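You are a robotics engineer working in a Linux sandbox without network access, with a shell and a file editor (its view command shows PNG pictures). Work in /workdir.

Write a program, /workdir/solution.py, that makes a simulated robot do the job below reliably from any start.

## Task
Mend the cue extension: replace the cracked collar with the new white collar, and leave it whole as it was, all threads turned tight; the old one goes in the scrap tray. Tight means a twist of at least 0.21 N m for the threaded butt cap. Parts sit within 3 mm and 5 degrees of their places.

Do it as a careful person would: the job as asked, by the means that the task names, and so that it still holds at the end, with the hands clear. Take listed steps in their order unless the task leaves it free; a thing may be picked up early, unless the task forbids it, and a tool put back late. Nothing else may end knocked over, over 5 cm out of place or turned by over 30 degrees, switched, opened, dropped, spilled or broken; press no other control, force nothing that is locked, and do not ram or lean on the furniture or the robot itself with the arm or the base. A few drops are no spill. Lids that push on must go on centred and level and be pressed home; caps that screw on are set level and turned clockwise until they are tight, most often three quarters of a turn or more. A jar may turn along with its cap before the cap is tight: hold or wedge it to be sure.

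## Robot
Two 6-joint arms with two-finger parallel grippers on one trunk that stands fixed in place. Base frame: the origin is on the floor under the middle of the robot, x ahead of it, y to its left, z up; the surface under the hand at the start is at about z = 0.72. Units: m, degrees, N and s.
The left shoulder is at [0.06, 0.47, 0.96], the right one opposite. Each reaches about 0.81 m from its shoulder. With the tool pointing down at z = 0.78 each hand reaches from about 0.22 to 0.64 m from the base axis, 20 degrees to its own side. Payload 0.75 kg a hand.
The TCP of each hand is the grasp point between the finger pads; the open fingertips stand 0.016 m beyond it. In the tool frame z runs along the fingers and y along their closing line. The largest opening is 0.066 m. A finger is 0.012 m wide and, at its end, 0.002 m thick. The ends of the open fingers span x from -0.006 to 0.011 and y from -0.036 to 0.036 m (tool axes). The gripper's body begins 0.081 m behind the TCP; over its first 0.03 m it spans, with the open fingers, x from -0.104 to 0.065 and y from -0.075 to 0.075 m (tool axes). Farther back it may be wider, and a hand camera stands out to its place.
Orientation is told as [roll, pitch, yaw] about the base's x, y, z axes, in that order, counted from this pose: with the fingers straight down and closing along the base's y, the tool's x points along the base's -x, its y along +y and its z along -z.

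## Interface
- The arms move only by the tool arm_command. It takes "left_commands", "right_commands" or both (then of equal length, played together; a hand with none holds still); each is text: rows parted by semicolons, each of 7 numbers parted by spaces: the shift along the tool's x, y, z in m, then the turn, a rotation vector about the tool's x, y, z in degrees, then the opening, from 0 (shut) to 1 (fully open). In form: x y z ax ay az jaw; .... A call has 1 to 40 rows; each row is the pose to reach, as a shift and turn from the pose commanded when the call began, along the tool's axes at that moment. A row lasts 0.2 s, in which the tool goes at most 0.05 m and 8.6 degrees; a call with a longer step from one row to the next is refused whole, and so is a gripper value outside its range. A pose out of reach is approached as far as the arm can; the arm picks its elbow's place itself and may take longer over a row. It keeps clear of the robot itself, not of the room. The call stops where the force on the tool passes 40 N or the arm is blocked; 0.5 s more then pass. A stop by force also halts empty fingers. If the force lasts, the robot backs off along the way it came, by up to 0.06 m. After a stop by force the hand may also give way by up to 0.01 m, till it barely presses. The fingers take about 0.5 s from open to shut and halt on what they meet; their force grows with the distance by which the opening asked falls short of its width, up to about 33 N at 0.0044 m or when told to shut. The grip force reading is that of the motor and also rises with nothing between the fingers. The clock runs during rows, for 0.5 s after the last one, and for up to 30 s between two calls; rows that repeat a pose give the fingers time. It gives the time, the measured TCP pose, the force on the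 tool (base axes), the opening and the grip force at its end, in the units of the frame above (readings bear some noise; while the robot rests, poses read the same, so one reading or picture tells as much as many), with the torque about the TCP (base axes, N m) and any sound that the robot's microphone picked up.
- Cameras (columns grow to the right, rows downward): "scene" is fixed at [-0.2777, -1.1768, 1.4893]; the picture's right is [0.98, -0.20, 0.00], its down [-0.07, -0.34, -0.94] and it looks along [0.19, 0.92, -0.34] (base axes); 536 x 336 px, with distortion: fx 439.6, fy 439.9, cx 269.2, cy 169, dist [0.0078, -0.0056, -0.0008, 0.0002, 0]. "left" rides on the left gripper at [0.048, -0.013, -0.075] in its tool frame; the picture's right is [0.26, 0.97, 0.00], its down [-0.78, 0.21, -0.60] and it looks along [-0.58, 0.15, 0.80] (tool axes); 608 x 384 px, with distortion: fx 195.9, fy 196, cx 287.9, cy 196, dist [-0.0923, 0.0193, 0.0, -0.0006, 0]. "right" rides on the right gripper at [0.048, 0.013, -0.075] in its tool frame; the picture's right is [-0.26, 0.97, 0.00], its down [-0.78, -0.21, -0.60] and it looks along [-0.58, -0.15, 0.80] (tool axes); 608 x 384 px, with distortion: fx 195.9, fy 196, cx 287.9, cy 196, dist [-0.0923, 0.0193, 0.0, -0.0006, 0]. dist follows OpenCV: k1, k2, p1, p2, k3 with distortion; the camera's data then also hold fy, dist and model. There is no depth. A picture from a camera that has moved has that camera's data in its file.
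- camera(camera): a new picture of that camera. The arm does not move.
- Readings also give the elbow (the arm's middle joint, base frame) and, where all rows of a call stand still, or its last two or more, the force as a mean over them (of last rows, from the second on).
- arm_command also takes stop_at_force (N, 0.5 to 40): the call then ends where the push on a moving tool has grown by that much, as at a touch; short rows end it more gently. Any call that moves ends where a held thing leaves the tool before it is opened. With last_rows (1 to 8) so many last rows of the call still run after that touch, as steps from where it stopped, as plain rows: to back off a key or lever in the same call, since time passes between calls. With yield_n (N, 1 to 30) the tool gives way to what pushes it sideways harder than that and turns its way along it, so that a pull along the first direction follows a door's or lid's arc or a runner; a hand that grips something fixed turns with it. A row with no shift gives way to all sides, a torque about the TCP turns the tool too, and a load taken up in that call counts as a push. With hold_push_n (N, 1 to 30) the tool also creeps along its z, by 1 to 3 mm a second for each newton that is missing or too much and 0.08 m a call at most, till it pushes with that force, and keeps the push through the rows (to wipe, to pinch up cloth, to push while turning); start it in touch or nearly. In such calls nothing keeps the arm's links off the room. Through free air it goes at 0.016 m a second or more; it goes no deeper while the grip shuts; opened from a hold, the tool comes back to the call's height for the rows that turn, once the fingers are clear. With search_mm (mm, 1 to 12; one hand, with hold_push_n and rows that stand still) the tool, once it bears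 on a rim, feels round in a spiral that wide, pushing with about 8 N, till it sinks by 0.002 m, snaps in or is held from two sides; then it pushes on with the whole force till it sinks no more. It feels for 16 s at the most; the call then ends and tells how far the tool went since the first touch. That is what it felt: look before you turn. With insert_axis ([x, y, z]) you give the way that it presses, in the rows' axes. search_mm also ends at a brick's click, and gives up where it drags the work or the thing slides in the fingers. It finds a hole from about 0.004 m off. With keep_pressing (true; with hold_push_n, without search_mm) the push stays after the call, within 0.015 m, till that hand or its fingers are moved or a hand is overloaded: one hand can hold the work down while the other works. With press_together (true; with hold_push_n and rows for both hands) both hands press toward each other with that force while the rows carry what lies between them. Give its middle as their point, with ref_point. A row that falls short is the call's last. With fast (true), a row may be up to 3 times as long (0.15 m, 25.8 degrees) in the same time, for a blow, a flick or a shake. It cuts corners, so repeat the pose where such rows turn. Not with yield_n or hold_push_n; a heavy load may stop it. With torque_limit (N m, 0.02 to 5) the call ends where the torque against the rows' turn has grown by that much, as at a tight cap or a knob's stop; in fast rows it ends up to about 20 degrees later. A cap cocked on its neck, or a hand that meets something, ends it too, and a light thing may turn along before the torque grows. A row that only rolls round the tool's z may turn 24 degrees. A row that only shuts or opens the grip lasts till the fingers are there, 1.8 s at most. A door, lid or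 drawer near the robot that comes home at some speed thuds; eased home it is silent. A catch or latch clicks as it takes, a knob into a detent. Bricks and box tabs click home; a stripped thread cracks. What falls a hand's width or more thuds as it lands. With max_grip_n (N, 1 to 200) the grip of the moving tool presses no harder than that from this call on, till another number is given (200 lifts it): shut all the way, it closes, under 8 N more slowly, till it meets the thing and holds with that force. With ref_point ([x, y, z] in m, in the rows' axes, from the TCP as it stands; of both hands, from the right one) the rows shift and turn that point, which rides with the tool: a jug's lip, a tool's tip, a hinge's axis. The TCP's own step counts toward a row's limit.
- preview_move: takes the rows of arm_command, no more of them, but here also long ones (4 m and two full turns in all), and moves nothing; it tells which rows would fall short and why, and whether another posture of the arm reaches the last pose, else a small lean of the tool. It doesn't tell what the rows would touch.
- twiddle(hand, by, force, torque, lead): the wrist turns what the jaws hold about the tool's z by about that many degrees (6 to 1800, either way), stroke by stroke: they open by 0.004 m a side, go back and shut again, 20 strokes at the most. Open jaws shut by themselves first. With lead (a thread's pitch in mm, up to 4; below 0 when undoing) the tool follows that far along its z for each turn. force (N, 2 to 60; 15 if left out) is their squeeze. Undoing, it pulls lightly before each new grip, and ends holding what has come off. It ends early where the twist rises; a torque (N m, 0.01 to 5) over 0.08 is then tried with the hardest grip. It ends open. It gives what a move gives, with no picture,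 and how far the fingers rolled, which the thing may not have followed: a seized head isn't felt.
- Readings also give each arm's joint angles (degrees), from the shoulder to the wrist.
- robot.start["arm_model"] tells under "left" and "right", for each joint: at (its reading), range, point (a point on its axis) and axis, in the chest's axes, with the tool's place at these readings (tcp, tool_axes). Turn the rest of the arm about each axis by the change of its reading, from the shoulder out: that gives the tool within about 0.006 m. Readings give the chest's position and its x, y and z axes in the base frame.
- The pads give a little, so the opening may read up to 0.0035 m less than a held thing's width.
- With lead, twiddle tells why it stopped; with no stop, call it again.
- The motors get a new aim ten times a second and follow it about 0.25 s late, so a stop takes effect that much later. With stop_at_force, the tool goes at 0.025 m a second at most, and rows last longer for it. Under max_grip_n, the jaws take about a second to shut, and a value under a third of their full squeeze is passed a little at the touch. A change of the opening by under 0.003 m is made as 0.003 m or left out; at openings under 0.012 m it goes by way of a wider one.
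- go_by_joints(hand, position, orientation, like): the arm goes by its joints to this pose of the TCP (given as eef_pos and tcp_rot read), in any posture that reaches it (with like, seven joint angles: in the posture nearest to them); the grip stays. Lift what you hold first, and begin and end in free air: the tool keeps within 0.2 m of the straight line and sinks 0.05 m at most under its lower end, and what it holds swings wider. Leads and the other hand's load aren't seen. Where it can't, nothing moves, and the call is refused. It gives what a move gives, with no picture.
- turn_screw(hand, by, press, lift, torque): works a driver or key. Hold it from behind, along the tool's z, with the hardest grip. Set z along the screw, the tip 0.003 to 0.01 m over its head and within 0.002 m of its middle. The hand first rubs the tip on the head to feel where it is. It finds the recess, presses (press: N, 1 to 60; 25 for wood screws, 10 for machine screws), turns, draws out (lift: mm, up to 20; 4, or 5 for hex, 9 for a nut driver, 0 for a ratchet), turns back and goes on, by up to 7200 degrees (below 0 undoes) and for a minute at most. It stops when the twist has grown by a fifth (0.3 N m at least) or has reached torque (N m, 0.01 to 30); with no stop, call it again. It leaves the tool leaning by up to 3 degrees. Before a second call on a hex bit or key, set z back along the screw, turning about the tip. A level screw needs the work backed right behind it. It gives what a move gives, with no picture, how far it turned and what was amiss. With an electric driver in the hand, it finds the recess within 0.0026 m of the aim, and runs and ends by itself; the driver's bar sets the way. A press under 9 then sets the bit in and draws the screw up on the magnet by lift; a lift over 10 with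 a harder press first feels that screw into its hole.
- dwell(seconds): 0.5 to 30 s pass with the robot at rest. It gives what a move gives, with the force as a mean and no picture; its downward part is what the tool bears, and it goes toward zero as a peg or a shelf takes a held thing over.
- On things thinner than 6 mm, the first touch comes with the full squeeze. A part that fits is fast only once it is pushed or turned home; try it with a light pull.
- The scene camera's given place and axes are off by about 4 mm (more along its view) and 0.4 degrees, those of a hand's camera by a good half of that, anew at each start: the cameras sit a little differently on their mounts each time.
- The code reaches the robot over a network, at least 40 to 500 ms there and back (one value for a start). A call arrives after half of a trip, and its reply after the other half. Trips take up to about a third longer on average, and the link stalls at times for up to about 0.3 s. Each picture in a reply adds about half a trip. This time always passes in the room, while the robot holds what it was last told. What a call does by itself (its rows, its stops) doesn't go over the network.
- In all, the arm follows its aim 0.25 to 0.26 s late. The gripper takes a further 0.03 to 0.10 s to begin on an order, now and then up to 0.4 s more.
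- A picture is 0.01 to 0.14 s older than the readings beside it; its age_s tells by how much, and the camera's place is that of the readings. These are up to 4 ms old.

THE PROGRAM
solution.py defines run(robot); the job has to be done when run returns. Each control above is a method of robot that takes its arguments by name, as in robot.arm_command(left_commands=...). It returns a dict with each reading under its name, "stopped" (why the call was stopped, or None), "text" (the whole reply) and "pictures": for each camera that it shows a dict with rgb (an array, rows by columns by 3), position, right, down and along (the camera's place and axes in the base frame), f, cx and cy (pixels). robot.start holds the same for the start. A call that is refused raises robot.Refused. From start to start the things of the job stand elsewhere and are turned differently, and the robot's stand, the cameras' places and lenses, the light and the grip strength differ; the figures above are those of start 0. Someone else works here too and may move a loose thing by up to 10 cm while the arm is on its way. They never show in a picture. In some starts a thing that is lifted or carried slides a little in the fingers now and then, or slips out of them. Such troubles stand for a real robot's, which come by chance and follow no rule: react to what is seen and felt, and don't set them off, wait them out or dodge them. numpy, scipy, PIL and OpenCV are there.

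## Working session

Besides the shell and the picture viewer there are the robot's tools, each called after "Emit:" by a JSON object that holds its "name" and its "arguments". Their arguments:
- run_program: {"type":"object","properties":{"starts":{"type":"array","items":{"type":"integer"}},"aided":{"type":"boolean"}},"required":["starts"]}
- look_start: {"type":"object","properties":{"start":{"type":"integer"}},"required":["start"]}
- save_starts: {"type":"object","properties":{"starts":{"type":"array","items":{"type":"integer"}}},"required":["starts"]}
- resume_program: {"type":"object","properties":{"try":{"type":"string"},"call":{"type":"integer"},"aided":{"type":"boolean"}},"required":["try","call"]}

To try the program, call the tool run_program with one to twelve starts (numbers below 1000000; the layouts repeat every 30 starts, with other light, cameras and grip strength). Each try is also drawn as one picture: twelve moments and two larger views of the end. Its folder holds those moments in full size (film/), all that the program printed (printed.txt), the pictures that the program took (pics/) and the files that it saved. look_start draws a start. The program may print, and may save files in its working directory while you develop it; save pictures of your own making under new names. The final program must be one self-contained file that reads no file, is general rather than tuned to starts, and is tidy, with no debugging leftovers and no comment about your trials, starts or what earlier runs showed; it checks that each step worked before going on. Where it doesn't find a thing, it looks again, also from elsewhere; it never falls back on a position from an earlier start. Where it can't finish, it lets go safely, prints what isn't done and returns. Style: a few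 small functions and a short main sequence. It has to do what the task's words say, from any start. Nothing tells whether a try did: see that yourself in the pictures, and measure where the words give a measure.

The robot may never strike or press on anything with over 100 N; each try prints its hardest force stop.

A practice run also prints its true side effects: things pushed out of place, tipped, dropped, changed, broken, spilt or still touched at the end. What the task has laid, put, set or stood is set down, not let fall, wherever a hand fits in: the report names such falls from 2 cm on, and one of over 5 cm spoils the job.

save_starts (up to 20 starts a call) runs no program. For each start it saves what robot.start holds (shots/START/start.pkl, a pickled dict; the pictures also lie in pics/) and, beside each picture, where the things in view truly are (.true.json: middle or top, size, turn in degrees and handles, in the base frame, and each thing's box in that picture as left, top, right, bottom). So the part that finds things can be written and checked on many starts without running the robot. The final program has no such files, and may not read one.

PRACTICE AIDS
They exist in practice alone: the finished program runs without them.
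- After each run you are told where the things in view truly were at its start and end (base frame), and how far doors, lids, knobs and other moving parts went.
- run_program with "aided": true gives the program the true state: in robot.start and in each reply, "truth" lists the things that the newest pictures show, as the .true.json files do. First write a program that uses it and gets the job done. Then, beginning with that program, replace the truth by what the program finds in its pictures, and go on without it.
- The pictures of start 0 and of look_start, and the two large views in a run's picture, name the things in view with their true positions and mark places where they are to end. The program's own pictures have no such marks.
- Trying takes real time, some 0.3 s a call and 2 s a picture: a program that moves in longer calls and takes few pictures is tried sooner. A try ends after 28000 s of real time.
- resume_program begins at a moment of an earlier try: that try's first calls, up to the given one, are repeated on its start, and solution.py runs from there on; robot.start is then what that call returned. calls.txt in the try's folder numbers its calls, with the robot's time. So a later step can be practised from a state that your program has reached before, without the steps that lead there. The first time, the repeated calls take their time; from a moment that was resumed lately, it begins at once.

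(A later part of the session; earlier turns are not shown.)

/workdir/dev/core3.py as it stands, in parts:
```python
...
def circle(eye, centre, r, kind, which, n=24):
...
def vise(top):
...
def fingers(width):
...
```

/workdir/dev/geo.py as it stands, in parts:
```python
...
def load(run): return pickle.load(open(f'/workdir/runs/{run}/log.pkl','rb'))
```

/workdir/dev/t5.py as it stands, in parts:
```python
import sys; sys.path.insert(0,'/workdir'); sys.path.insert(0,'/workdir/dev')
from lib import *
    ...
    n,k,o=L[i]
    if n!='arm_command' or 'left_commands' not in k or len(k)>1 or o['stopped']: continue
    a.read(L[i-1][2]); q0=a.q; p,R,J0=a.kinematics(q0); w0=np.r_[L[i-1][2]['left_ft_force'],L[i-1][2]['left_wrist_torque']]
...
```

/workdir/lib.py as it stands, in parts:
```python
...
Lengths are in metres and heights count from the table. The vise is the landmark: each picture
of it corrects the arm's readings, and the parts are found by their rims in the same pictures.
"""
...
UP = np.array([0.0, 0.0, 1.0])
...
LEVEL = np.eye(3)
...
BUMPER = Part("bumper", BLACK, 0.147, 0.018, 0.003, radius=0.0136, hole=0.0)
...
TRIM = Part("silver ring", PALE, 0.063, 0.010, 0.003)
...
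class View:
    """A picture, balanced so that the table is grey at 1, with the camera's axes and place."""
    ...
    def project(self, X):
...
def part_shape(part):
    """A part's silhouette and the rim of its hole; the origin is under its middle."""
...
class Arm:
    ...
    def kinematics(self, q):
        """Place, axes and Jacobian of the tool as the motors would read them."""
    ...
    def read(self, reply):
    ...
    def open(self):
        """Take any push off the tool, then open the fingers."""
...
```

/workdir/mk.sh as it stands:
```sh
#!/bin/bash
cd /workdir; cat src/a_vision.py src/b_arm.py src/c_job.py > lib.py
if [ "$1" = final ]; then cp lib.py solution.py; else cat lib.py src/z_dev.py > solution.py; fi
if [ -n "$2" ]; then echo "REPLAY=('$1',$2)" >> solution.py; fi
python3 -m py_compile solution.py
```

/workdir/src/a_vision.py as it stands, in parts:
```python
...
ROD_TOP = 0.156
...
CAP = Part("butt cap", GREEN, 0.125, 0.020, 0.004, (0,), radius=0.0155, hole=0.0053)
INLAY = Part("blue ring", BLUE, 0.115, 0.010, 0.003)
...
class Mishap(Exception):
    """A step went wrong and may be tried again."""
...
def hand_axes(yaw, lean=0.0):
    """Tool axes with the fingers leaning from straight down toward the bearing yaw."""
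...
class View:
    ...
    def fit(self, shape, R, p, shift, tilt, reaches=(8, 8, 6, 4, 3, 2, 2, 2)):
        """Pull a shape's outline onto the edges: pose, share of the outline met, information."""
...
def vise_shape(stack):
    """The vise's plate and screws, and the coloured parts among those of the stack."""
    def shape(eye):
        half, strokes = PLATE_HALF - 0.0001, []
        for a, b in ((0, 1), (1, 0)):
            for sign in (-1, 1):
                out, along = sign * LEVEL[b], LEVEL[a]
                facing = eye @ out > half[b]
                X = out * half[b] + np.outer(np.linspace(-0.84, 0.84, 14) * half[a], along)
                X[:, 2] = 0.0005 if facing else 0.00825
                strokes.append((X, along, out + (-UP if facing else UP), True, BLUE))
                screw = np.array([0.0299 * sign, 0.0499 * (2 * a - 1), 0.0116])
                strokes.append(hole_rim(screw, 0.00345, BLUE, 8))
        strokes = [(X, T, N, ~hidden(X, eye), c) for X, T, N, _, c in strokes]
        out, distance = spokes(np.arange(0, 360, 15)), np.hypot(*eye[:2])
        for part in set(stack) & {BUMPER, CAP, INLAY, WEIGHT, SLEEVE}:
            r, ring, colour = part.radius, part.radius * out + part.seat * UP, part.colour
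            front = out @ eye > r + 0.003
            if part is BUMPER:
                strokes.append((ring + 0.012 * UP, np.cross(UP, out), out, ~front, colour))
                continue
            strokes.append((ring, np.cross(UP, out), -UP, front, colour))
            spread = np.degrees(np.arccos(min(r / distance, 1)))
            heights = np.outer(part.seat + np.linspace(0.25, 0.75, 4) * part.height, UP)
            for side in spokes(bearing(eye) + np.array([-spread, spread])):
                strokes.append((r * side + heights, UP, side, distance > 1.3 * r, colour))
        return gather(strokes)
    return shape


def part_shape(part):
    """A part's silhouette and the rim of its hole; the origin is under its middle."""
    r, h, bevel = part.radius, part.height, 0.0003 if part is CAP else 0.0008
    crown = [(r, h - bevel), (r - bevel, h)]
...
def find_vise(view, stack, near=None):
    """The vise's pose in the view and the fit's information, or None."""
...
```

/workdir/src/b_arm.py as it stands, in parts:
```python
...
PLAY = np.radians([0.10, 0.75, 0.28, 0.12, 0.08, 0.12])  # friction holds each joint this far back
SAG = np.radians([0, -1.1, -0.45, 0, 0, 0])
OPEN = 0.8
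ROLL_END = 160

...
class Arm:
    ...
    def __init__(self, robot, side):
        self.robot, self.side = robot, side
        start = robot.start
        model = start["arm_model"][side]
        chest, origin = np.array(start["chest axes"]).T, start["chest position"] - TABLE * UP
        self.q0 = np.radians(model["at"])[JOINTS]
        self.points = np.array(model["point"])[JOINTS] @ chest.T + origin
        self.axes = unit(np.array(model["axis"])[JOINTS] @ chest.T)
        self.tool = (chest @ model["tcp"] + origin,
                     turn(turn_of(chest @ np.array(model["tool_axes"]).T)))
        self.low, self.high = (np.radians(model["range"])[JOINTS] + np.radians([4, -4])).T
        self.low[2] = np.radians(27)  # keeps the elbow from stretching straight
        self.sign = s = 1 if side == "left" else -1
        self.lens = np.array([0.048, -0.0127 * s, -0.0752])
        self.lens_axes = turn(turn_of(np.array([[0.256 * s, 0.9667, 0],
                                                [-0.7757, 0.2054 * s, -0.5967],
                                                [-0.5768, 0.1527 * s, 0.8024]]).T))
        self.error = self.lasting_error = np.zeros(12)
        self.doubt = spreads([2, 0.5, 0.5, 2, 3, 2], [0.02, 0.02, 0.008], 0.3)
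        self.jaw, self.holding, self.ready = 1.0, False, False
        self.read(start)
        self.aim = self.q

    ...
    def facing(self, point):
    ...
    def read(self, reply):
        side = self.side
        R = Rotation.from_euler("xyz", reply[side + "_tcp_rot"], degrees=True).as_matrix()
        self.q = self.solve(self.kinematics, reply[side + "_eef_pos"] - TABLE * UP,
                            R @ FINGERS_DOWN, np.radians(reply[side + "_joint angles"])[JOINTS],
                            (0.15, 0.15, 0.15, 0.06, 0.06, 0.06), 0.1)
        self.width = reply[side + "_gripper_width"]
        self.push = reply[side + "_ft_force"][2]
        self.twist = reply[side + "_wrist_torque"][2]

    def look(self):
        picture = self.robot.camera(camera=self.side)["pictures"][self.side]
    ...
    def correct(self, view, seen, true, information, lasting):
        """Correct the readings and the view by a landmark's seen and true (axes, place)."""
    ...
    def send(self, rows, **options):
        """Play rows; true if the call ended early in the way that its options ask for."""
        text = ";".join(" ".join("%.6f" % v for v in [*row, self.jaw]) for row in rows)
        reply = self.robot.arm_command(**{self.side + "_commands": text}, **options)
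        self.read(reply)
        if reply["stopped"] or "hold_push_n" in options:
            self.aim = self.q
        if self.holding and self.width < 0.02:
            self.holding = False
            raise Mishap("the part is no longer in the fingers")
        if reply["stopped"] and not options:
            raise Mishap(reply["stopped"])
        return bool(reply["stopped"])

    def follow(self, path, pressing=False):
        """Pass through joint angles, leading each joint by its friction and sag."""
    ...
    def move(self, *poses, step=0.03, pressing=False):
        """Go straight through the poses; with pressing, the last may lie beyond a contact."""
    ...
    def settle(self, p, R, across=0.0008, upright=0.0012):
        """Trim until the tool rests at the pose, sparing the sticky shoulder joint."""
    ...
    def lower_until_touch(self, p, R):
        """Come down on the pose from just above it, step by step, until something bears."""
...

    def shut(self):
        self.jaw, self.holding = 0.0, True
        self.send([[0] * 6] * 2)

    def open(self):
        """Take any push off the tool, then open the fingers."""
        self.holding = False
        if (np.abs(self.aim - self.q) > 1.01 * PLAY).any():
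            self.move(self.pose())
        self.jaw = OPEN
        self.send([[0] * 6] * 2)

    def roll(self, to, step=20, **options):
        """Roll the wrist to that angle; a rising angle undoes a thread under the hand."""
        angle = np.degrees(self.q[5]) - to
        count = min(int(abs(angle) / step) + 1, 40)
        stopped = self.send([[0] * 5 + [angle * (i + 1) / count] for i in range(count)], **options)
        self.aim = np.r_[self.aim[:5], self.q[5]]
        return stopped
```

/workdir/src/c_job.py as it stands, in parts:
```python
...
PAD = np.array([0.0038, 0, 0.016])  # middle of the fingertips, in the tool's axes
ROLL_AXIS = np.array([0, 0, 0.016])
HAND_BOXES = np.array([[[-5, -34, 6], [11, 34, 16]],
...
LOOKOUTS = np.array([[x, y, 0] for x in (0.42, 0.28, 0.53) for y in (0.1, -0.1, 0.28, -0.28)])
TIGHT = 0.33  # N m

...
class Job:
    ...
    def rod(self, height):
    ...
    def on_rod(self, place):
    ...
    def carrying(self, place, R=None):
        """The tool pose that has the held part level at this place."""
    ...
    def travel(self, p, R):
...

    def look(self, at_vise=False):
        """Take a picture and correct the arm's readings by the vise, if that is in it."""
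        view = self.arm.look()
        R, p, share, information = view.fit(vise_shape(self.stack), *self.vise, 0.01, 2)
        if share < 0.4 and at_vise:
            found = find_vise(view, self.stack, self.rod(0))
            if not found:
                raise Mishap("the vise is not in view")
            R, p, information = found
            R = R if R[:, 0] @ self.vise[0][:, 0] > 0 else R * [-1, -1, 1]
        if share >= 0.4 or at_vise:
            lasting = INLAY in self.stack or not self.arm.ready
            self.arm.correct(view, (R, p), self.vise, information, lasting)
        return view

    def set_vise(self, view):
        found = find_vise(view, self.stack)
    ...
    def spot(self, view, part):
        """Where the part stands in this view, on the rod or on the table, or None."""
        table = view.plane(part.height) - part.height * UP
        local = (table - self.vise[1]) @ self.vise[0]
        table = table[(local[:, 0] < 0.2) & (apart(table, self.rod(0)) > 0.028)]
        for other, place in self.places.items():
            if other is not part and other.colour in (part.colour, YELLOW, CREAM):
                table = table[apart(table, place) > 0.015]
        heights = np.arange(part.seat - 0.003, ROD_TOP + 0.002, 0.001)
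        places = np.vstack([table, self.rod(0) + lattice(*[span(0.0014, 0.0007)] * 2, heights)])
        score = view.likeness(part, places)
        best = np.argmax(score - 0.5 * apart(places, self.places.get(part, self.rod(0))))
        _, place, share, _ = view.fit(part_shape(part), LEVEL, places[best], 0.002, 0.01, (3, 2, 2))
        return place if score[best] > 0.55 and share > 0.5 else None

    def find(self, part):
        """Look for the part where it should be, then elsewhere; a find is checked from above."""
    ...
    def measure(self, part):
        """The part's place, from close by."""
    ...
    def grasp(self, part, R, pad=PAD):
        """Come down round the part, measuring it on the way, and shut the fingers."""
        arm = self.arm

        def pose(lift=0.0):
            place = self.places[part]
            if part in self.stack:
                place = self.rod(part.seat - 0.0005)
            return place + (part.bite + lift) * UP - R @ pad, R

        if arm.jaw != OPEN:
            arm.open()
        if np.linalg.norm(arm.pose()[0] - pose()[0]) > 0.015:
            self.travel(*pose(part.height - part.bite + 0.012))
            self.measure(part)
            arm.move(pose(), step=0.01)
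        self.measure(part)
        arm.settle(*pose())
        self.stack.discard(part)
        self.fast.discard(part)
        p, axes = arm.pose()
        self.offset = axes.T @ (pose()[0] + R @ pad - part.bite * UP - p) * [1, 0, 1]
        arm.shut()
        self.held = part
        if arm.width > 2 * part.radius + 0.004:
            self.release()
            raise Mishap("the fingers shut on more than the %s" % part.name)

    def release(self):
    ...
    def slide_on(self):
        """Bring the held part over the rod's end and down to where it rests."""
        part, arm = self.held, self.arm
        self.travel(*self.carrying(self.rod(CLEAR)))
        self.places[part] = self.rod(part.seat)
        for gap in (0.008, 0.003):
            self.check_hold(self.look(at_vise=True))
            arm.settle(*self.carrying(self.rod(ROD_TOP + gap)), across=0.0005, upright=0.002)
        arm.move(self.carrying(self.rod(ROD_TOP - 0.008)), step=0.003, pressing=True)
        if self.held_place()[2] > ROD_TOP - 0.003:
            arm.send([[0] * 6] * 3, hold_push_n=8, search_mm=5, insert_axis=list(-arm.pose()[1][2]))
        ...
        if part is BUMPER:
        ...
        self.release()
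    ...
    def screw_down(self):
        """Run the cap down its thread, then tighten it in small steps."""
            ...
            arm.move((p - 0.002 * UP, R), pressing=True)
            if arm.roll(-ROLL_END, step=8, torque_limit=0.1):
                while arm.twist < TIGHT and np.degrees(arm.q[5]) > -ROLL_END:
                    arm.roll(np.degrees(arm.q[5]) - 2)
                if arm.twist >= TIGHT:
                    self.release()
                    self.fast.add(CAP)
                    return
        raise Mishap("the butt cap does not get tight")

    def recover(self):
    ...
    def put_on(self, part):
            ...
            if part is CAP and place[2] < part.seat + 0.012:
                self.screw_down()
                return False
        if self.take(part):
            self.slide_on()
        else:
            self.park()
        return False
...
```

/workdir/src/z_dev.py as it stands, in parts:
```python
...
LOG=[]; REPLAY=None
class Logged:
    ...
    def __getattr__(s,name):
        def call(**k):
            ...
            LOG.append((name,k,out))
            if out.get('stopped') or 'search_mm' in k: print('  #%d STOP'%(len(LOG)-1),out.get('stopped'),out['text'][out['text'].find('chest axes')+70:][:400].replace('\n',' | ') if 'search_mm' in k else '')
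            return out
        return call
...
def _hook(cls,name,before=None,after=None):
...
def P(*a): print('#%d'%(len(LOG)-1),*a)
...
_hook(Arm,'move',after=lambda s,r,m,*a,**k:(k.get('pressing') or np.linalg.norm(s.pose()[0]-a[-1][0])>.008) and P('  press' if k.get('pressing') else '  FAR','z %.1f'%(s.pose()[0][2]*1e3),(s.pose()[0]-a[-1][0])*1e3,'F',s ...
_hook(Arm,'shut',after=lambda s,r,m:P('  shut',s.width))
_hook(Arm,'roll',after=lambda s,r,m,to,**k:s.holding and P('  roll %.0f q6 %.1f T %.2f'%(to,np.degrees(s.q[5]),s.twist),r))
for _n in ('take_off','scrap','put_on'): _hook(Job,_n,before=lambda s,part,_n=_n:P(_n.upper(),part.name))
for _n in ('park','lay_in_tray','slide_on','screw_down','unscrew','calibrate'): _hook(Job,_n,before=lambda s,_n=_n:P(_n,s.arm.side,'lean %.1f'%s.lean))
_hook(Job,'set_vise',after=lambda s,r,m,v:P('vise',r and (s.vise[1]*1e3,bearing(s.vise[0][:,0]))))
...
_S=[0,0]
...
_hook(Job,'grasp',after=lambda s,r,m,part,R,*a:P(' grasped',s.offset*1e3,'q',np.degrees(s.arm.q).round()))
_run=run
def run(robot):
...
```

View /tmp/m.png

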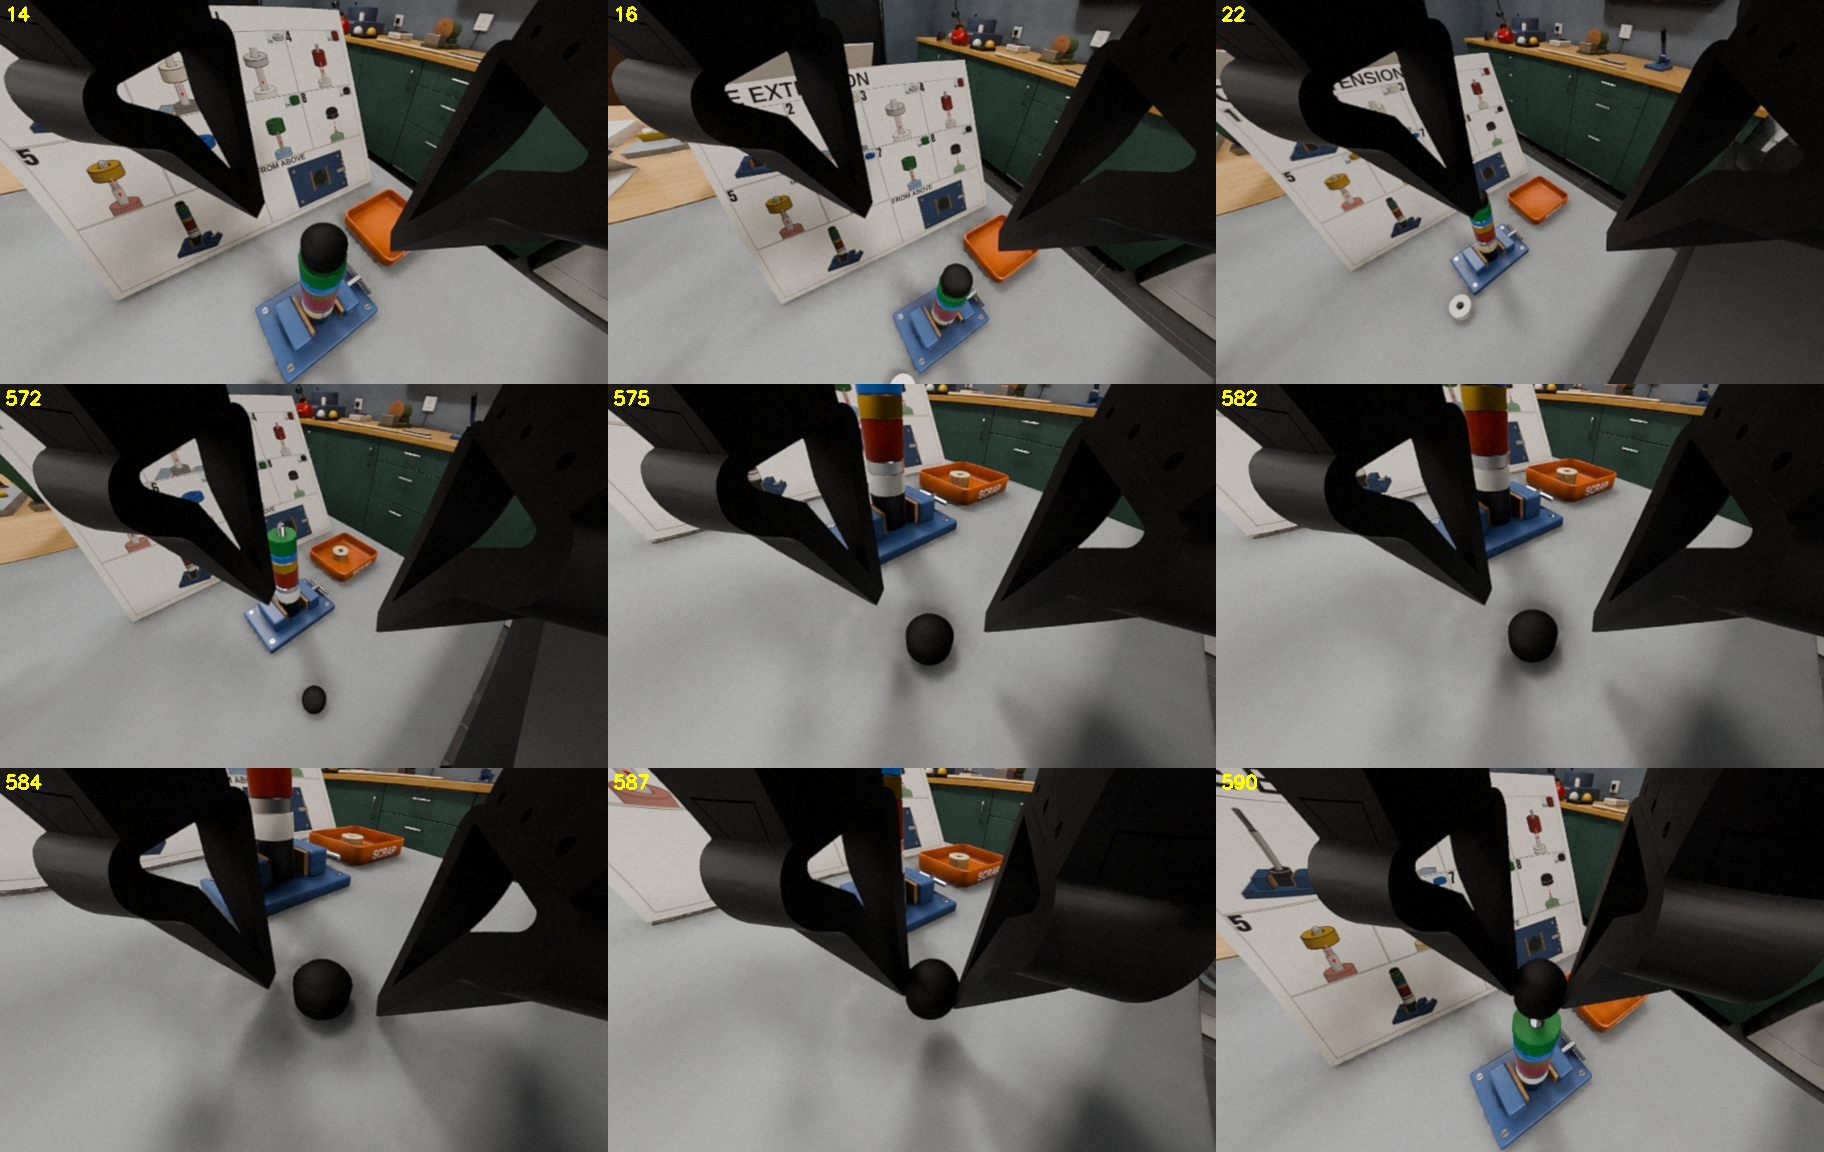

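```bash
cd /workdir; sed -i "s/    if n!='arm_command' or/    if L[i-1][0]!='arm_command' or n!='arm_command' or/" dev/t5.py; python3 dev/t5.py; cat > dev/ov.py <<'E'
import sys; sys.path.insert(0,'/workdir'); sys.path.insert(0,'/workdir/dev')
from lib import *
from geo import load
np.set_printoptions(precision=2,suppress=True,linewidth=200)
def view(L,i):
    o=L[i][2]; e=o['est']; pic=list(o['pictures'].values())[0]
    return View(pic,e['R']@e['lens_R'],e['p']+e['R']@e['lens']),e
def tile(v,part,R,p,label='',half=45,sc=5,gain=1.0,draw=True):
    c=v.project(p+R@UP*part.height/2).astype(int)
    im=np.pad(v.picture['rgb'],((half,half),(half,half),(0,0)))
    c=np.clip(c,0,[607,383])
    im=im[c[1]:c[1]+2*half,c[0]:c[0]+2*half]
    im=(255*(im/255.)**(1/gain)).astype('u1')
    im=cv2.resize(im,None,fx=sc,fy=sc,interpolation=cv2.INTER_CUBIC)
    if draw:
        X=part_shape(part)((v.eye-p)@R)[0]@R.T+p
        for u in (v.project(X)-c+half+.5)*sc: cv2.circle(im,tuple(int(round(k)) for k in u-.5),1,(255,0,0),-1)
    im=np.ascontiguousarray(im[::-1,::-1]); cv2.putText(im,label,(5,18),0,.55,(255,255,0),2)
    return im
def save(ims,cols):
    while len(ims)%cols: ims.append(ims[0]*0)
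    cv2.imwrite('/tmp/m.png',np.vstack([np.hstack(ims[i:i+cols]) for i in range(0,len(ims),cols)])[...,::-1])
E
python3 - <<'E'
import sys; sys.path.insert(0,'/workdir/dev')
from ov import *
L=load('009_start86'); ims=[]
for i,part,p in [(340,TRIM,[285.27,245.1,-4.14]),(342,TRIM,[285.47,244.23,-3.59]),(575,BUMPER,[288.81,126.04,-3.89]),(584,BUMPER,[292.84,120.67,-1.36]),(587,BUMPER,[295.16,118.89,23.83]),(590,BUMPER,[409.99,71.61,171.23]),(593,BUMPER,[407.9,72.33,167.29]),(607,BUMPER,[409.41,71.87,148.06])]:
    v,e=view(L,i); ims.append(tile(v,part,LEVEL,np.array(p)/1e3,str(i),gain=1.6 if part is BUMPER else 1))
save(ims,4)
E
```

```text
205
0 62.43517191986682 -0.25358390454525864 0.09224846716507178
1 101.11835056731609 -0.2780653759408175 0.35772426724368356
2 256.2567844967152 -0.5593571031648983 0.36108247454886044
3 0.3617934119153473 -0.0030915156013574274 0.19426445669881223
4 53.130909308641876 -0.17918093212131636 0.3176419419247417
5 6.468352830973375 -0.5587748923286583 0.35131504560112065
```

View /tmp/m.png

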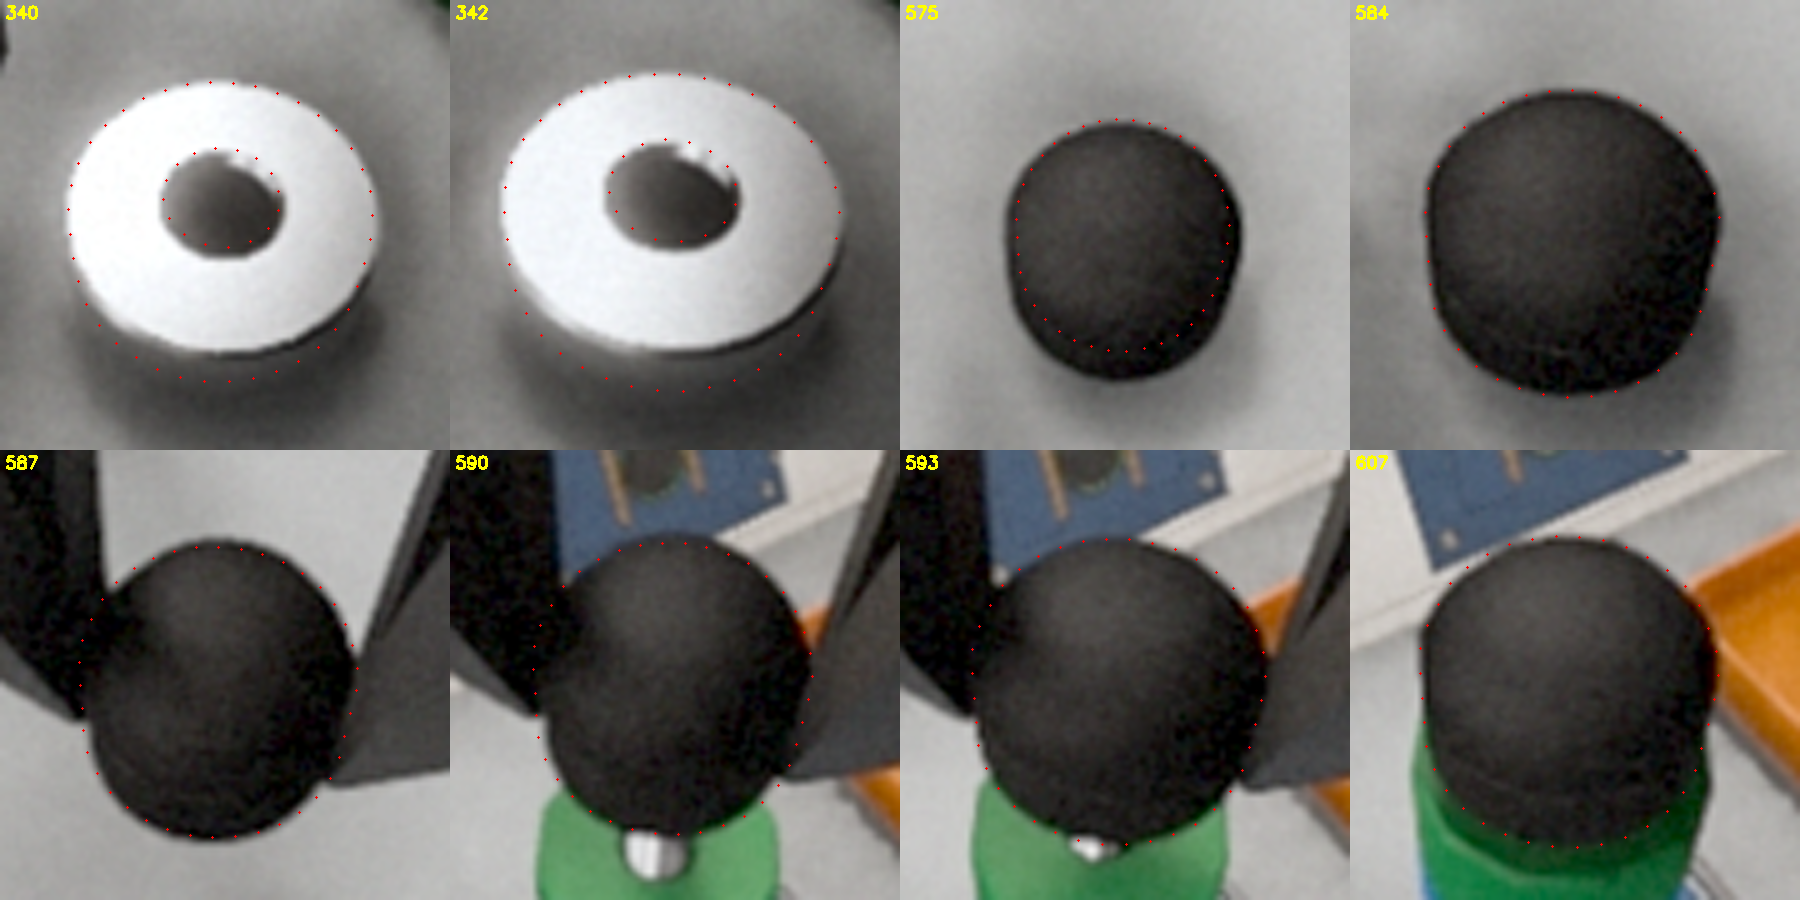

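```bash
cd /workdir; python3 - <<'E'
import sys; sys.path.insert(0,'/workdir/dev')
from ov import *
L=load('009_start86')
class Rb: start=L[0][2]
a=Arm(Rb,'left')
K=np.array([43,265,227,10.4,37,10.4])
for i in (601,602,603,604):
    a.read(L[i][2]); J=a.kinematics(a.q)[2]; C=J@np.diag(1/K)@J.T
    print(i,L[i][2]['left_ft_force'],L[i][2]['left_wrist_torque'],'mm/N',C[:3,2]*1e3,'deg/N',np.degrees(C[3:,2]))
print('force for 1 mm down',np.linalg.inv(C)[:,2]*1e-3)
print([ (i,L[i][2]['left_gripper_width']) for i in list(range(36,48))+list(range(585,605)) if 'left_gripper_width' in L[i][2]])
print(L[37][2]['text']); print(L[37][1]); print(L[604][2].keys())
E
grep -n "heard" -r runs/00*/printed.txt | head; python3 - <<'E'
import pickle
L=pickle.load(open('/workdir/runs/009_start86/log.pkl','rb'))
for i,(n,k,o) in enumerate(L):
    if 'heard' in o.get('text',''): print(i,[l for l in o['text'].split('\n') if 'heard' in l], o.get('heard'))
E
```

```text
601 [1.1, 0.1, 4.2] [0.15, 0.24, 0.04] mm/N [ 0.44 -0.53  1.56] deg/N [-0.18 -0.15  0.  ]
602 [-3.4, 4.1, 6.5] [-0.11, 0.08, 0.0] mm/N [ 0.45 -0.54  1.56] deg/N [-0.19 -0.16  0.  ]
603 [-3.1, 3.8, 12.8] [0.15, 0.3, 0.01] mm/N [ 0.45 -0.54  1.56] deg/N [-0.19 -0.16  0.  ]
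604 [-10.2, 11.2, 16.0] [-0.01, 0.0, 0.0] mm/N [ 0.47 -0.54  1.57] deg/N [-0.19 -0.16  0.  ]
force for 1 mm down [ 0.97 -1.1   1.12  0.32  0.28 -0.  ]
[(36, 0.0267), (37, 0.0267), (39, 0.0267), (41, 0.0267), (42, 0.0267), (43, 0.0267), (44, 0.0267), (45, 0.0267), (46, 0.0267), (47, 0.0267), (585, 0.0239), (586, 0.0239), (588, 0.0239), (589, 0.0239), (591, 0.0256), (592, 0.0267), (594, 0.0267), (595, 0.0267), (596, 0.0267), (597, 0.0267), (598, 0.0267), (599, 0.0267), (600, 0.0267), (601, 0.0267), (602, 0.0267), (603, 0.0267), (604, 0.0267)]
t: 57.2
left_eef_pos: [0.4171, 0.0641, 0.9095]
left_tcp_rot: [-0.5, -8.4, -48.1]
left_ft_force: [1.0, -1.6, -5.3]
left_wrist_torque: [-0.11, -0.21, -0.01]
left_gripper_width: 0.0267
left_gripper_force: 32.5
left_joint angles: [48.5, 34.5, 0.0, 68.4, 0.5, 68.8, 0.2]
left_elbow: [0.2051, 0.306, 1.1741]
right_eef_pos: [0.2594, -0.3328, 1.0538]
right_tcp_rot: [-0.4, -1.0, 34.9]
right_ft_force: [0.7, 0.5, 0.6]
right_wrist_torque: [0.04, 0.02, -0.01]
right_gripper_width: 0.0659
right_gripper_force: 0.1
right_joint angles: [34.8, -22.8, 0.0, 113.9, -0.4, 87.9, -0.1]
right_elbow: [0.0101, -0.5051, 1.2601]
left joints allow a turn about the tool's z of: [170.0, -170.0]
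chest position: [0.0, 0.0001, 0.9602]
chest axes: [[1.0, 0.0, 0.0], [0.0, 1.0, 0.0], [0.0, 0.0, 1.0]]
heard: pop
{'left_commands': '-0.005773 -0.000194 -0.021895 0.130550 -1.550639 0.039208 0.000000;-0.006576 -0.000245 -0.028300 0.133012 -1.550602 0.045304 0.000000;-0.007379 -0.000295 -0.034703 0.135401 -1.550566 0.051528 0.000000;-0.008181 -0.000346 -0.041106 0.137710 -1.550530 0.057880 0.000000;-0.008181 -0.000346 -0.041106 0.137710 -1.550530 0.057880 0.000000'}
dict_keys(['stopped', 'text', 't', 'left_eef_pos', 'left_tcp_rot', 'left_ft_force', 'left_wrist_torque', 'left_gripper_width', 'left_gripper_force', 'left_joint angles', 'left_elbow', 'right_eef_pos', 'right_tcp_rot', 'right_ft_force', 'right_wrist_torque', 'right_gripper_width', 'right_gripper_force', 'right_joint angles', 'right_elbow', "left joints allow a turn about the tool's z of", 'chest position', 'chest axes', 'stops so far', 'truth', 'pictures'])
37 ['heard: pop'] pop
```

```bash
cd /workdir; python3 - <<'E'
import re
def sub(f,a,b,n=1):
    s=open(f).read(); assert s.count(a)>=1,(f,a); 
    if n==1: assert s.count(a)==1,(f,a,s.count(a))
    open(f,'w').write(s.replace(a,b))
A,B,C,D='src/a_vision.py','src/b_arm.py','src/c_job.py','src/z_dev.py'
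sub(B,"OPEN = 0.8\n","STIFFNESS = np.array([43, 265, 227, 10, 37, 10])  # of the joints, in N m a radian\nOPEN = 0.8\n")
sub(B,"self.jaw, self.holding, self.ready = 1.0, False, False","self.jaw, self.holding, self.ready, self.heard = 1.0, False, False, \"\"")
sub(B,'''        self.twist = reply[side + "_wrist_torque"][2]
''','''        self.twist = reply[side + "_wrist_torque"][2]
        self.heard += str(reply.get("heard", ""))
''')
sub(B,'''        if reply["stopped"] or "hold_push_n" in options:
            self.aim = self.q
        if self.holding and self.width < 0.02:
            self.holding = False
            raise Mishap("the part is no longer in the fingers")
        if reply["stopped"] and not options:
''','''        if reply["stopped"]:
            self.aim = self.q
        elif "hold_push_n" in options:
            self.aim = self.pushing(options["hold_push_n"])
        if self.holding and self.width < 0.008:
            self.holding = False
            raise Mishap("the part is no longer in the fingers")
        if reply["stopped"] and not {"torque_limit", "search_mm"} & set(options):
''')
sub(B,'''    def shut(self):
        self.jaw, self.holding = 0.0, True
        self.send([[0] * 6] * 2)

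    def open(self):
        """Take any push off the tool, then open the fingers."""
        self.holding = False
        if (np.abs(self.aim - self.q) > 1.01 * PLAY).any():
            self.move(self.pose())
        self.jaw = OPEN
        self.send([[0] * 6] * 2)

    def roll(self, to, step=20, **options):
        """Roll the wrist to that angle; a rising angle undoes a thread under the hand."""
        angle = np.degrees(self.q[5]) - to
        count = min(int(abs(angle) / step) + 1, 40)
        stopped = self.send([[0] * 5 + [angle * (i + 1) / count] for i in range(count)], **options)
        self.aim = np.r_[self.aim[:5], self.q[5]]
        return stopped
''','''    def pushing(self, force):
        """The aim with which the tool pushes straight down on what it touches."""
        return self.q - force * self.kinematics(self.q)[2][2] / STIFFNESS

    def relax(self):
        if (np.abs(self.aim - self.q) > 1.01 * PLAY).any():
            self.move(self.pose())

    def shut(self, force=200, holding=True):
        self.jaw, self.holding = 0.0, holding
        self.send([[0] * 6] * 2, max_grip_n=force)

    def open(self):
        self.holding = False
        self.relax()
        self.jaw = OPEN
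        self.send([[0] * 6] * 2, max_grip_n=200)

    def roll(self, to, step=20, **options):
        """Roll the wrist to that angle; a rising angle undoes a thread under the hand."""
        angle = np.degrees(self.q[5]) - to
        count, stopped = int(abs(angle) / step) + 1, False
        for first in range(0, count, 40):
            rows = [[0] * 5 + [angle * (i + 1) / count] for i in range(min(count - first, 40))]
            stopped = stopped or self.send(rows, **options)
        self.aim = np.r_[self.aim[:5], self.q[5]]
        return stopped
''')
sub(C,"TIGHT = 0.33  # N m","TIGHT = 0.42  # N m as read, with a margin for the wrist's friction")
sub(C,'''    def look(self, at_vise=False):
        """Take a picture and correct the arm's readings by the vise, if that is in it."""
        view = self.arm.look()
        R, p, share, information = view.fit(vise_shape(self.stack), *self.vise, 0.01, 2)
        if share < 0.4 and at_vise:
            found = find_vise(view, self.stack, self.rod(0))
            if not found:
                raise Mishap("the vise is not in view")
            R, p, information = found
            R = R if R[:, 0] @ self.vise[0][:, 0] > 0 else R * [-1, -1, 1]
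        if share >= 0.4 or at_vise:
            lasting = INLAY in self.stack or not self.arm.ready
            self.arm.correct(view, (R, p), self.vise, information, lasting)
        return view
''','''    def look(self, at_vise=False):
        """Take a picture; at the vise, correct the arm's readings by it."""
        view = self.arm.look()
        if not at_vise:
            return view
        R, p, share, information = view.fit(vise_shape(self.stack), *self.vise, 0.01, 2)
        if share < 0.4:
            found = find_vise(view, self.stack, self.rod(0))
            if not found:
                raise Mishap("the vise is not in view")
            R, p, information = found
            R = R if R[:, 0] @ self.vise[0][:, 0] > 0 else R * [-1, -1, 1]
        lasting = INLAY in self.stack or not self.arm.ready
        self.arm.correct(view, (R, p), self.vise, information, lasting)
        return view
''')
sub(C,'''        _, place, share, _ = view.fit(part_shape(part), LEVEL, places[best], 0.002, 0.01, (3, 2, 2))
        return place if score[best] > 0.55 and share > 0.5 else None
''','''        share = view.fit(part_shape(part), LEVEL, places[best], 0.002, 0.01, (3, 2, 2))[2]
        return places[best] if min(score[best], share) > 0.5 and score[best] + share > 1.2 else None
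''')
sub(C,"        arm.shut()\n        self.held = part\n","        arm.shut(12 if part is BUMPER and not self.on_rod(self.places[part]) else 200)\n        self.held = part\n")
sub(C,'''        if part is BUMPER:
            return self.press_home()
        # the palm, 0.097 behind the fingertips, must stay over the rod's end
        lowest = ROD_TOP - 0.094 / np.cos(np.radians(self.lean)) - part.bite
        rest = max(part.seat + (0.004 if part is CAP else -0.001), lowest)
        arm.move(self.carrying(self.rod(rest)), step=0.008, pressing=True)
        self.release()

    def press_home(self):
        for depth in (0.004, 0.008, 0.012):
            self.arm.move(self.carrying(self.rod(BUMPER.seat - depth)), step=0.002, pressing=True)
        self.release()
        if self.measure(BUMPER)[2] < BUMPER.seat + 0.0015:
            self.fast.add(BUMPER)
''','''        lowest = ROD_TOP - PALM / np.cos(np.radians(self.lean)) - part.bite
        rest = max(part.seat + (0.004 if part is CAP else -0.001), lowest)
        arm.move(self.carrying(self.rod(rest)), step=0.008, pressing=True)
        self.release()

    def press_home(self):
        """Press the bumper with the shut fingertips, ever harder, until it snaps in."""
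        arm, R = self.arm, hand_axes(self.arm.facing(self.rod(0)))
        p = self.rod(BUMPER.seat + BUMPER.height + 0.002) - R @ PAD
        self.travel(p + 0.012 * UP, R)
        self.look(at_vise=True)
        arm.shut(holding=False)
        arm.settle(p + 0.008 * UP, R)
        arm.lower_until_touch(p, R)
        for force in range(8, 45, 4):
            if "snap" in arm.heard or arm.push > 32:
                break
            arm.follow(list(np.linspace(arm.aim, arm.pushing(force), 4)), pressing=True)
        arm.relax()
        arm.move((p + 0.012 * UP, R))
        arm.open()
        if "snap" in arm.heard or self.measure(BUMPER)[2] < BUMPER.seat + 0.0005:
            self.fast.add(BUMPER)
''')
sub(C,"ROLL_AXIS = ","PALM = 0.088  # the rod's end may stand this far into the hand\nROLL_AXIS = ")
sub(C,"        self.places[part] = self.rod(part.seat)\n        for gap","        self.places[part], arm.heard = self.rod(part.seat), \"\"\n        for gap")
sub(C,'''            if arm.roll(-ROLL_END, step=8, torque_limit=0.1):
                while arm.twist < TIGHT and np.degrees(arm.q[5]) > -ROLL_END:
                    arm.roll(np.degrees(arm.q[5]) - 2)
                if arm.twist >= TIGHT:
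                    self.release()
                    self.fast.add(CAP)
                    return
        raise Mishap("the butt cap does not get tight")
''','''            while arm.roll(-ROLL_END, step=4, torque_limit=0.12):
                if self.tighten():
                    self.release()
                    if self.measure(CAP)[2] < CAP.seat + 0.001:
                        self.fast.add(CAP)
                    return
        raise Mishap("the butt cap does not get tight")

    def tighten(self):
        """Turn on a degree at a time while the cap resists; true once the twist is reached."""
        arm = self.arm
        for step in range(25):
            arm.roll(np.degrees(arm.q[5]) - 1)
            if arm.twist > TIGHT:
                return True
            if step > 6 and arm.twist < 0.12 or np.degrees(arm.q[5]) < -ROLL_END - 4:
                break
        return arm.twist > 0.8 * TIGHT
''')
sub(C,'''                self.screw_down()
                return False
''','''                self.screw_down()
                return False
            if part is BUMPER and place[2] < part.seat + 0.006:
                self.press_home()
                return False
''')
sub(D,"'park','lay_in_tray','slide_on','screw_down'","'park','lay_in_tray','slide_on','press_home','screw_down'")
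sub(D,"_hook(Arm,'shut',after=lambda s,r,m:P('  shut',s.width))","_hook(Arm,'shut',after=lambda s,r,m,*a,**k:P('  shut',s.width))")
sub(D,"            if out.get('stopped') or 'search_mm' in k: print('  #%d STOP'%(len(LOG)-1),out.get('stopped'),out['text'][out['text'].find('chest axes')+70:][:400].replace('\\n',' | ') if 'search_mm' in k else '')",
"            if out.get('stopped') or 'search_mm' in k: print('  #%d STOP'%(len(LOG)-1),(out.get('stopped') or '')[:110],[l for l in out['text'].split('\\n') if 'since the first' in l])\n            if out.get('heard'): print('  #%d HEARD'%(len(LOG)-1),out['heard'])")
s=open(D).read()
s=s.replace("_run=run","_hook(Arm,'follow',after=lambda s,r,m,path,pressing=False:pressing and s.jaw==0 and not s.holding and P('  bear',s.pose()[0]*1e3,LOG[-1][2][s.side+'_ft_force']))\n_hook(Job,'look',after=lambda s,r,m,at_vise=False:at_vise and _S[1]<.6 and P('  vise share %.2f'%_S[1]))\n_run=run")
open(D,'w').write(s)
E
./mk.sh
```

```text
(no output)
```

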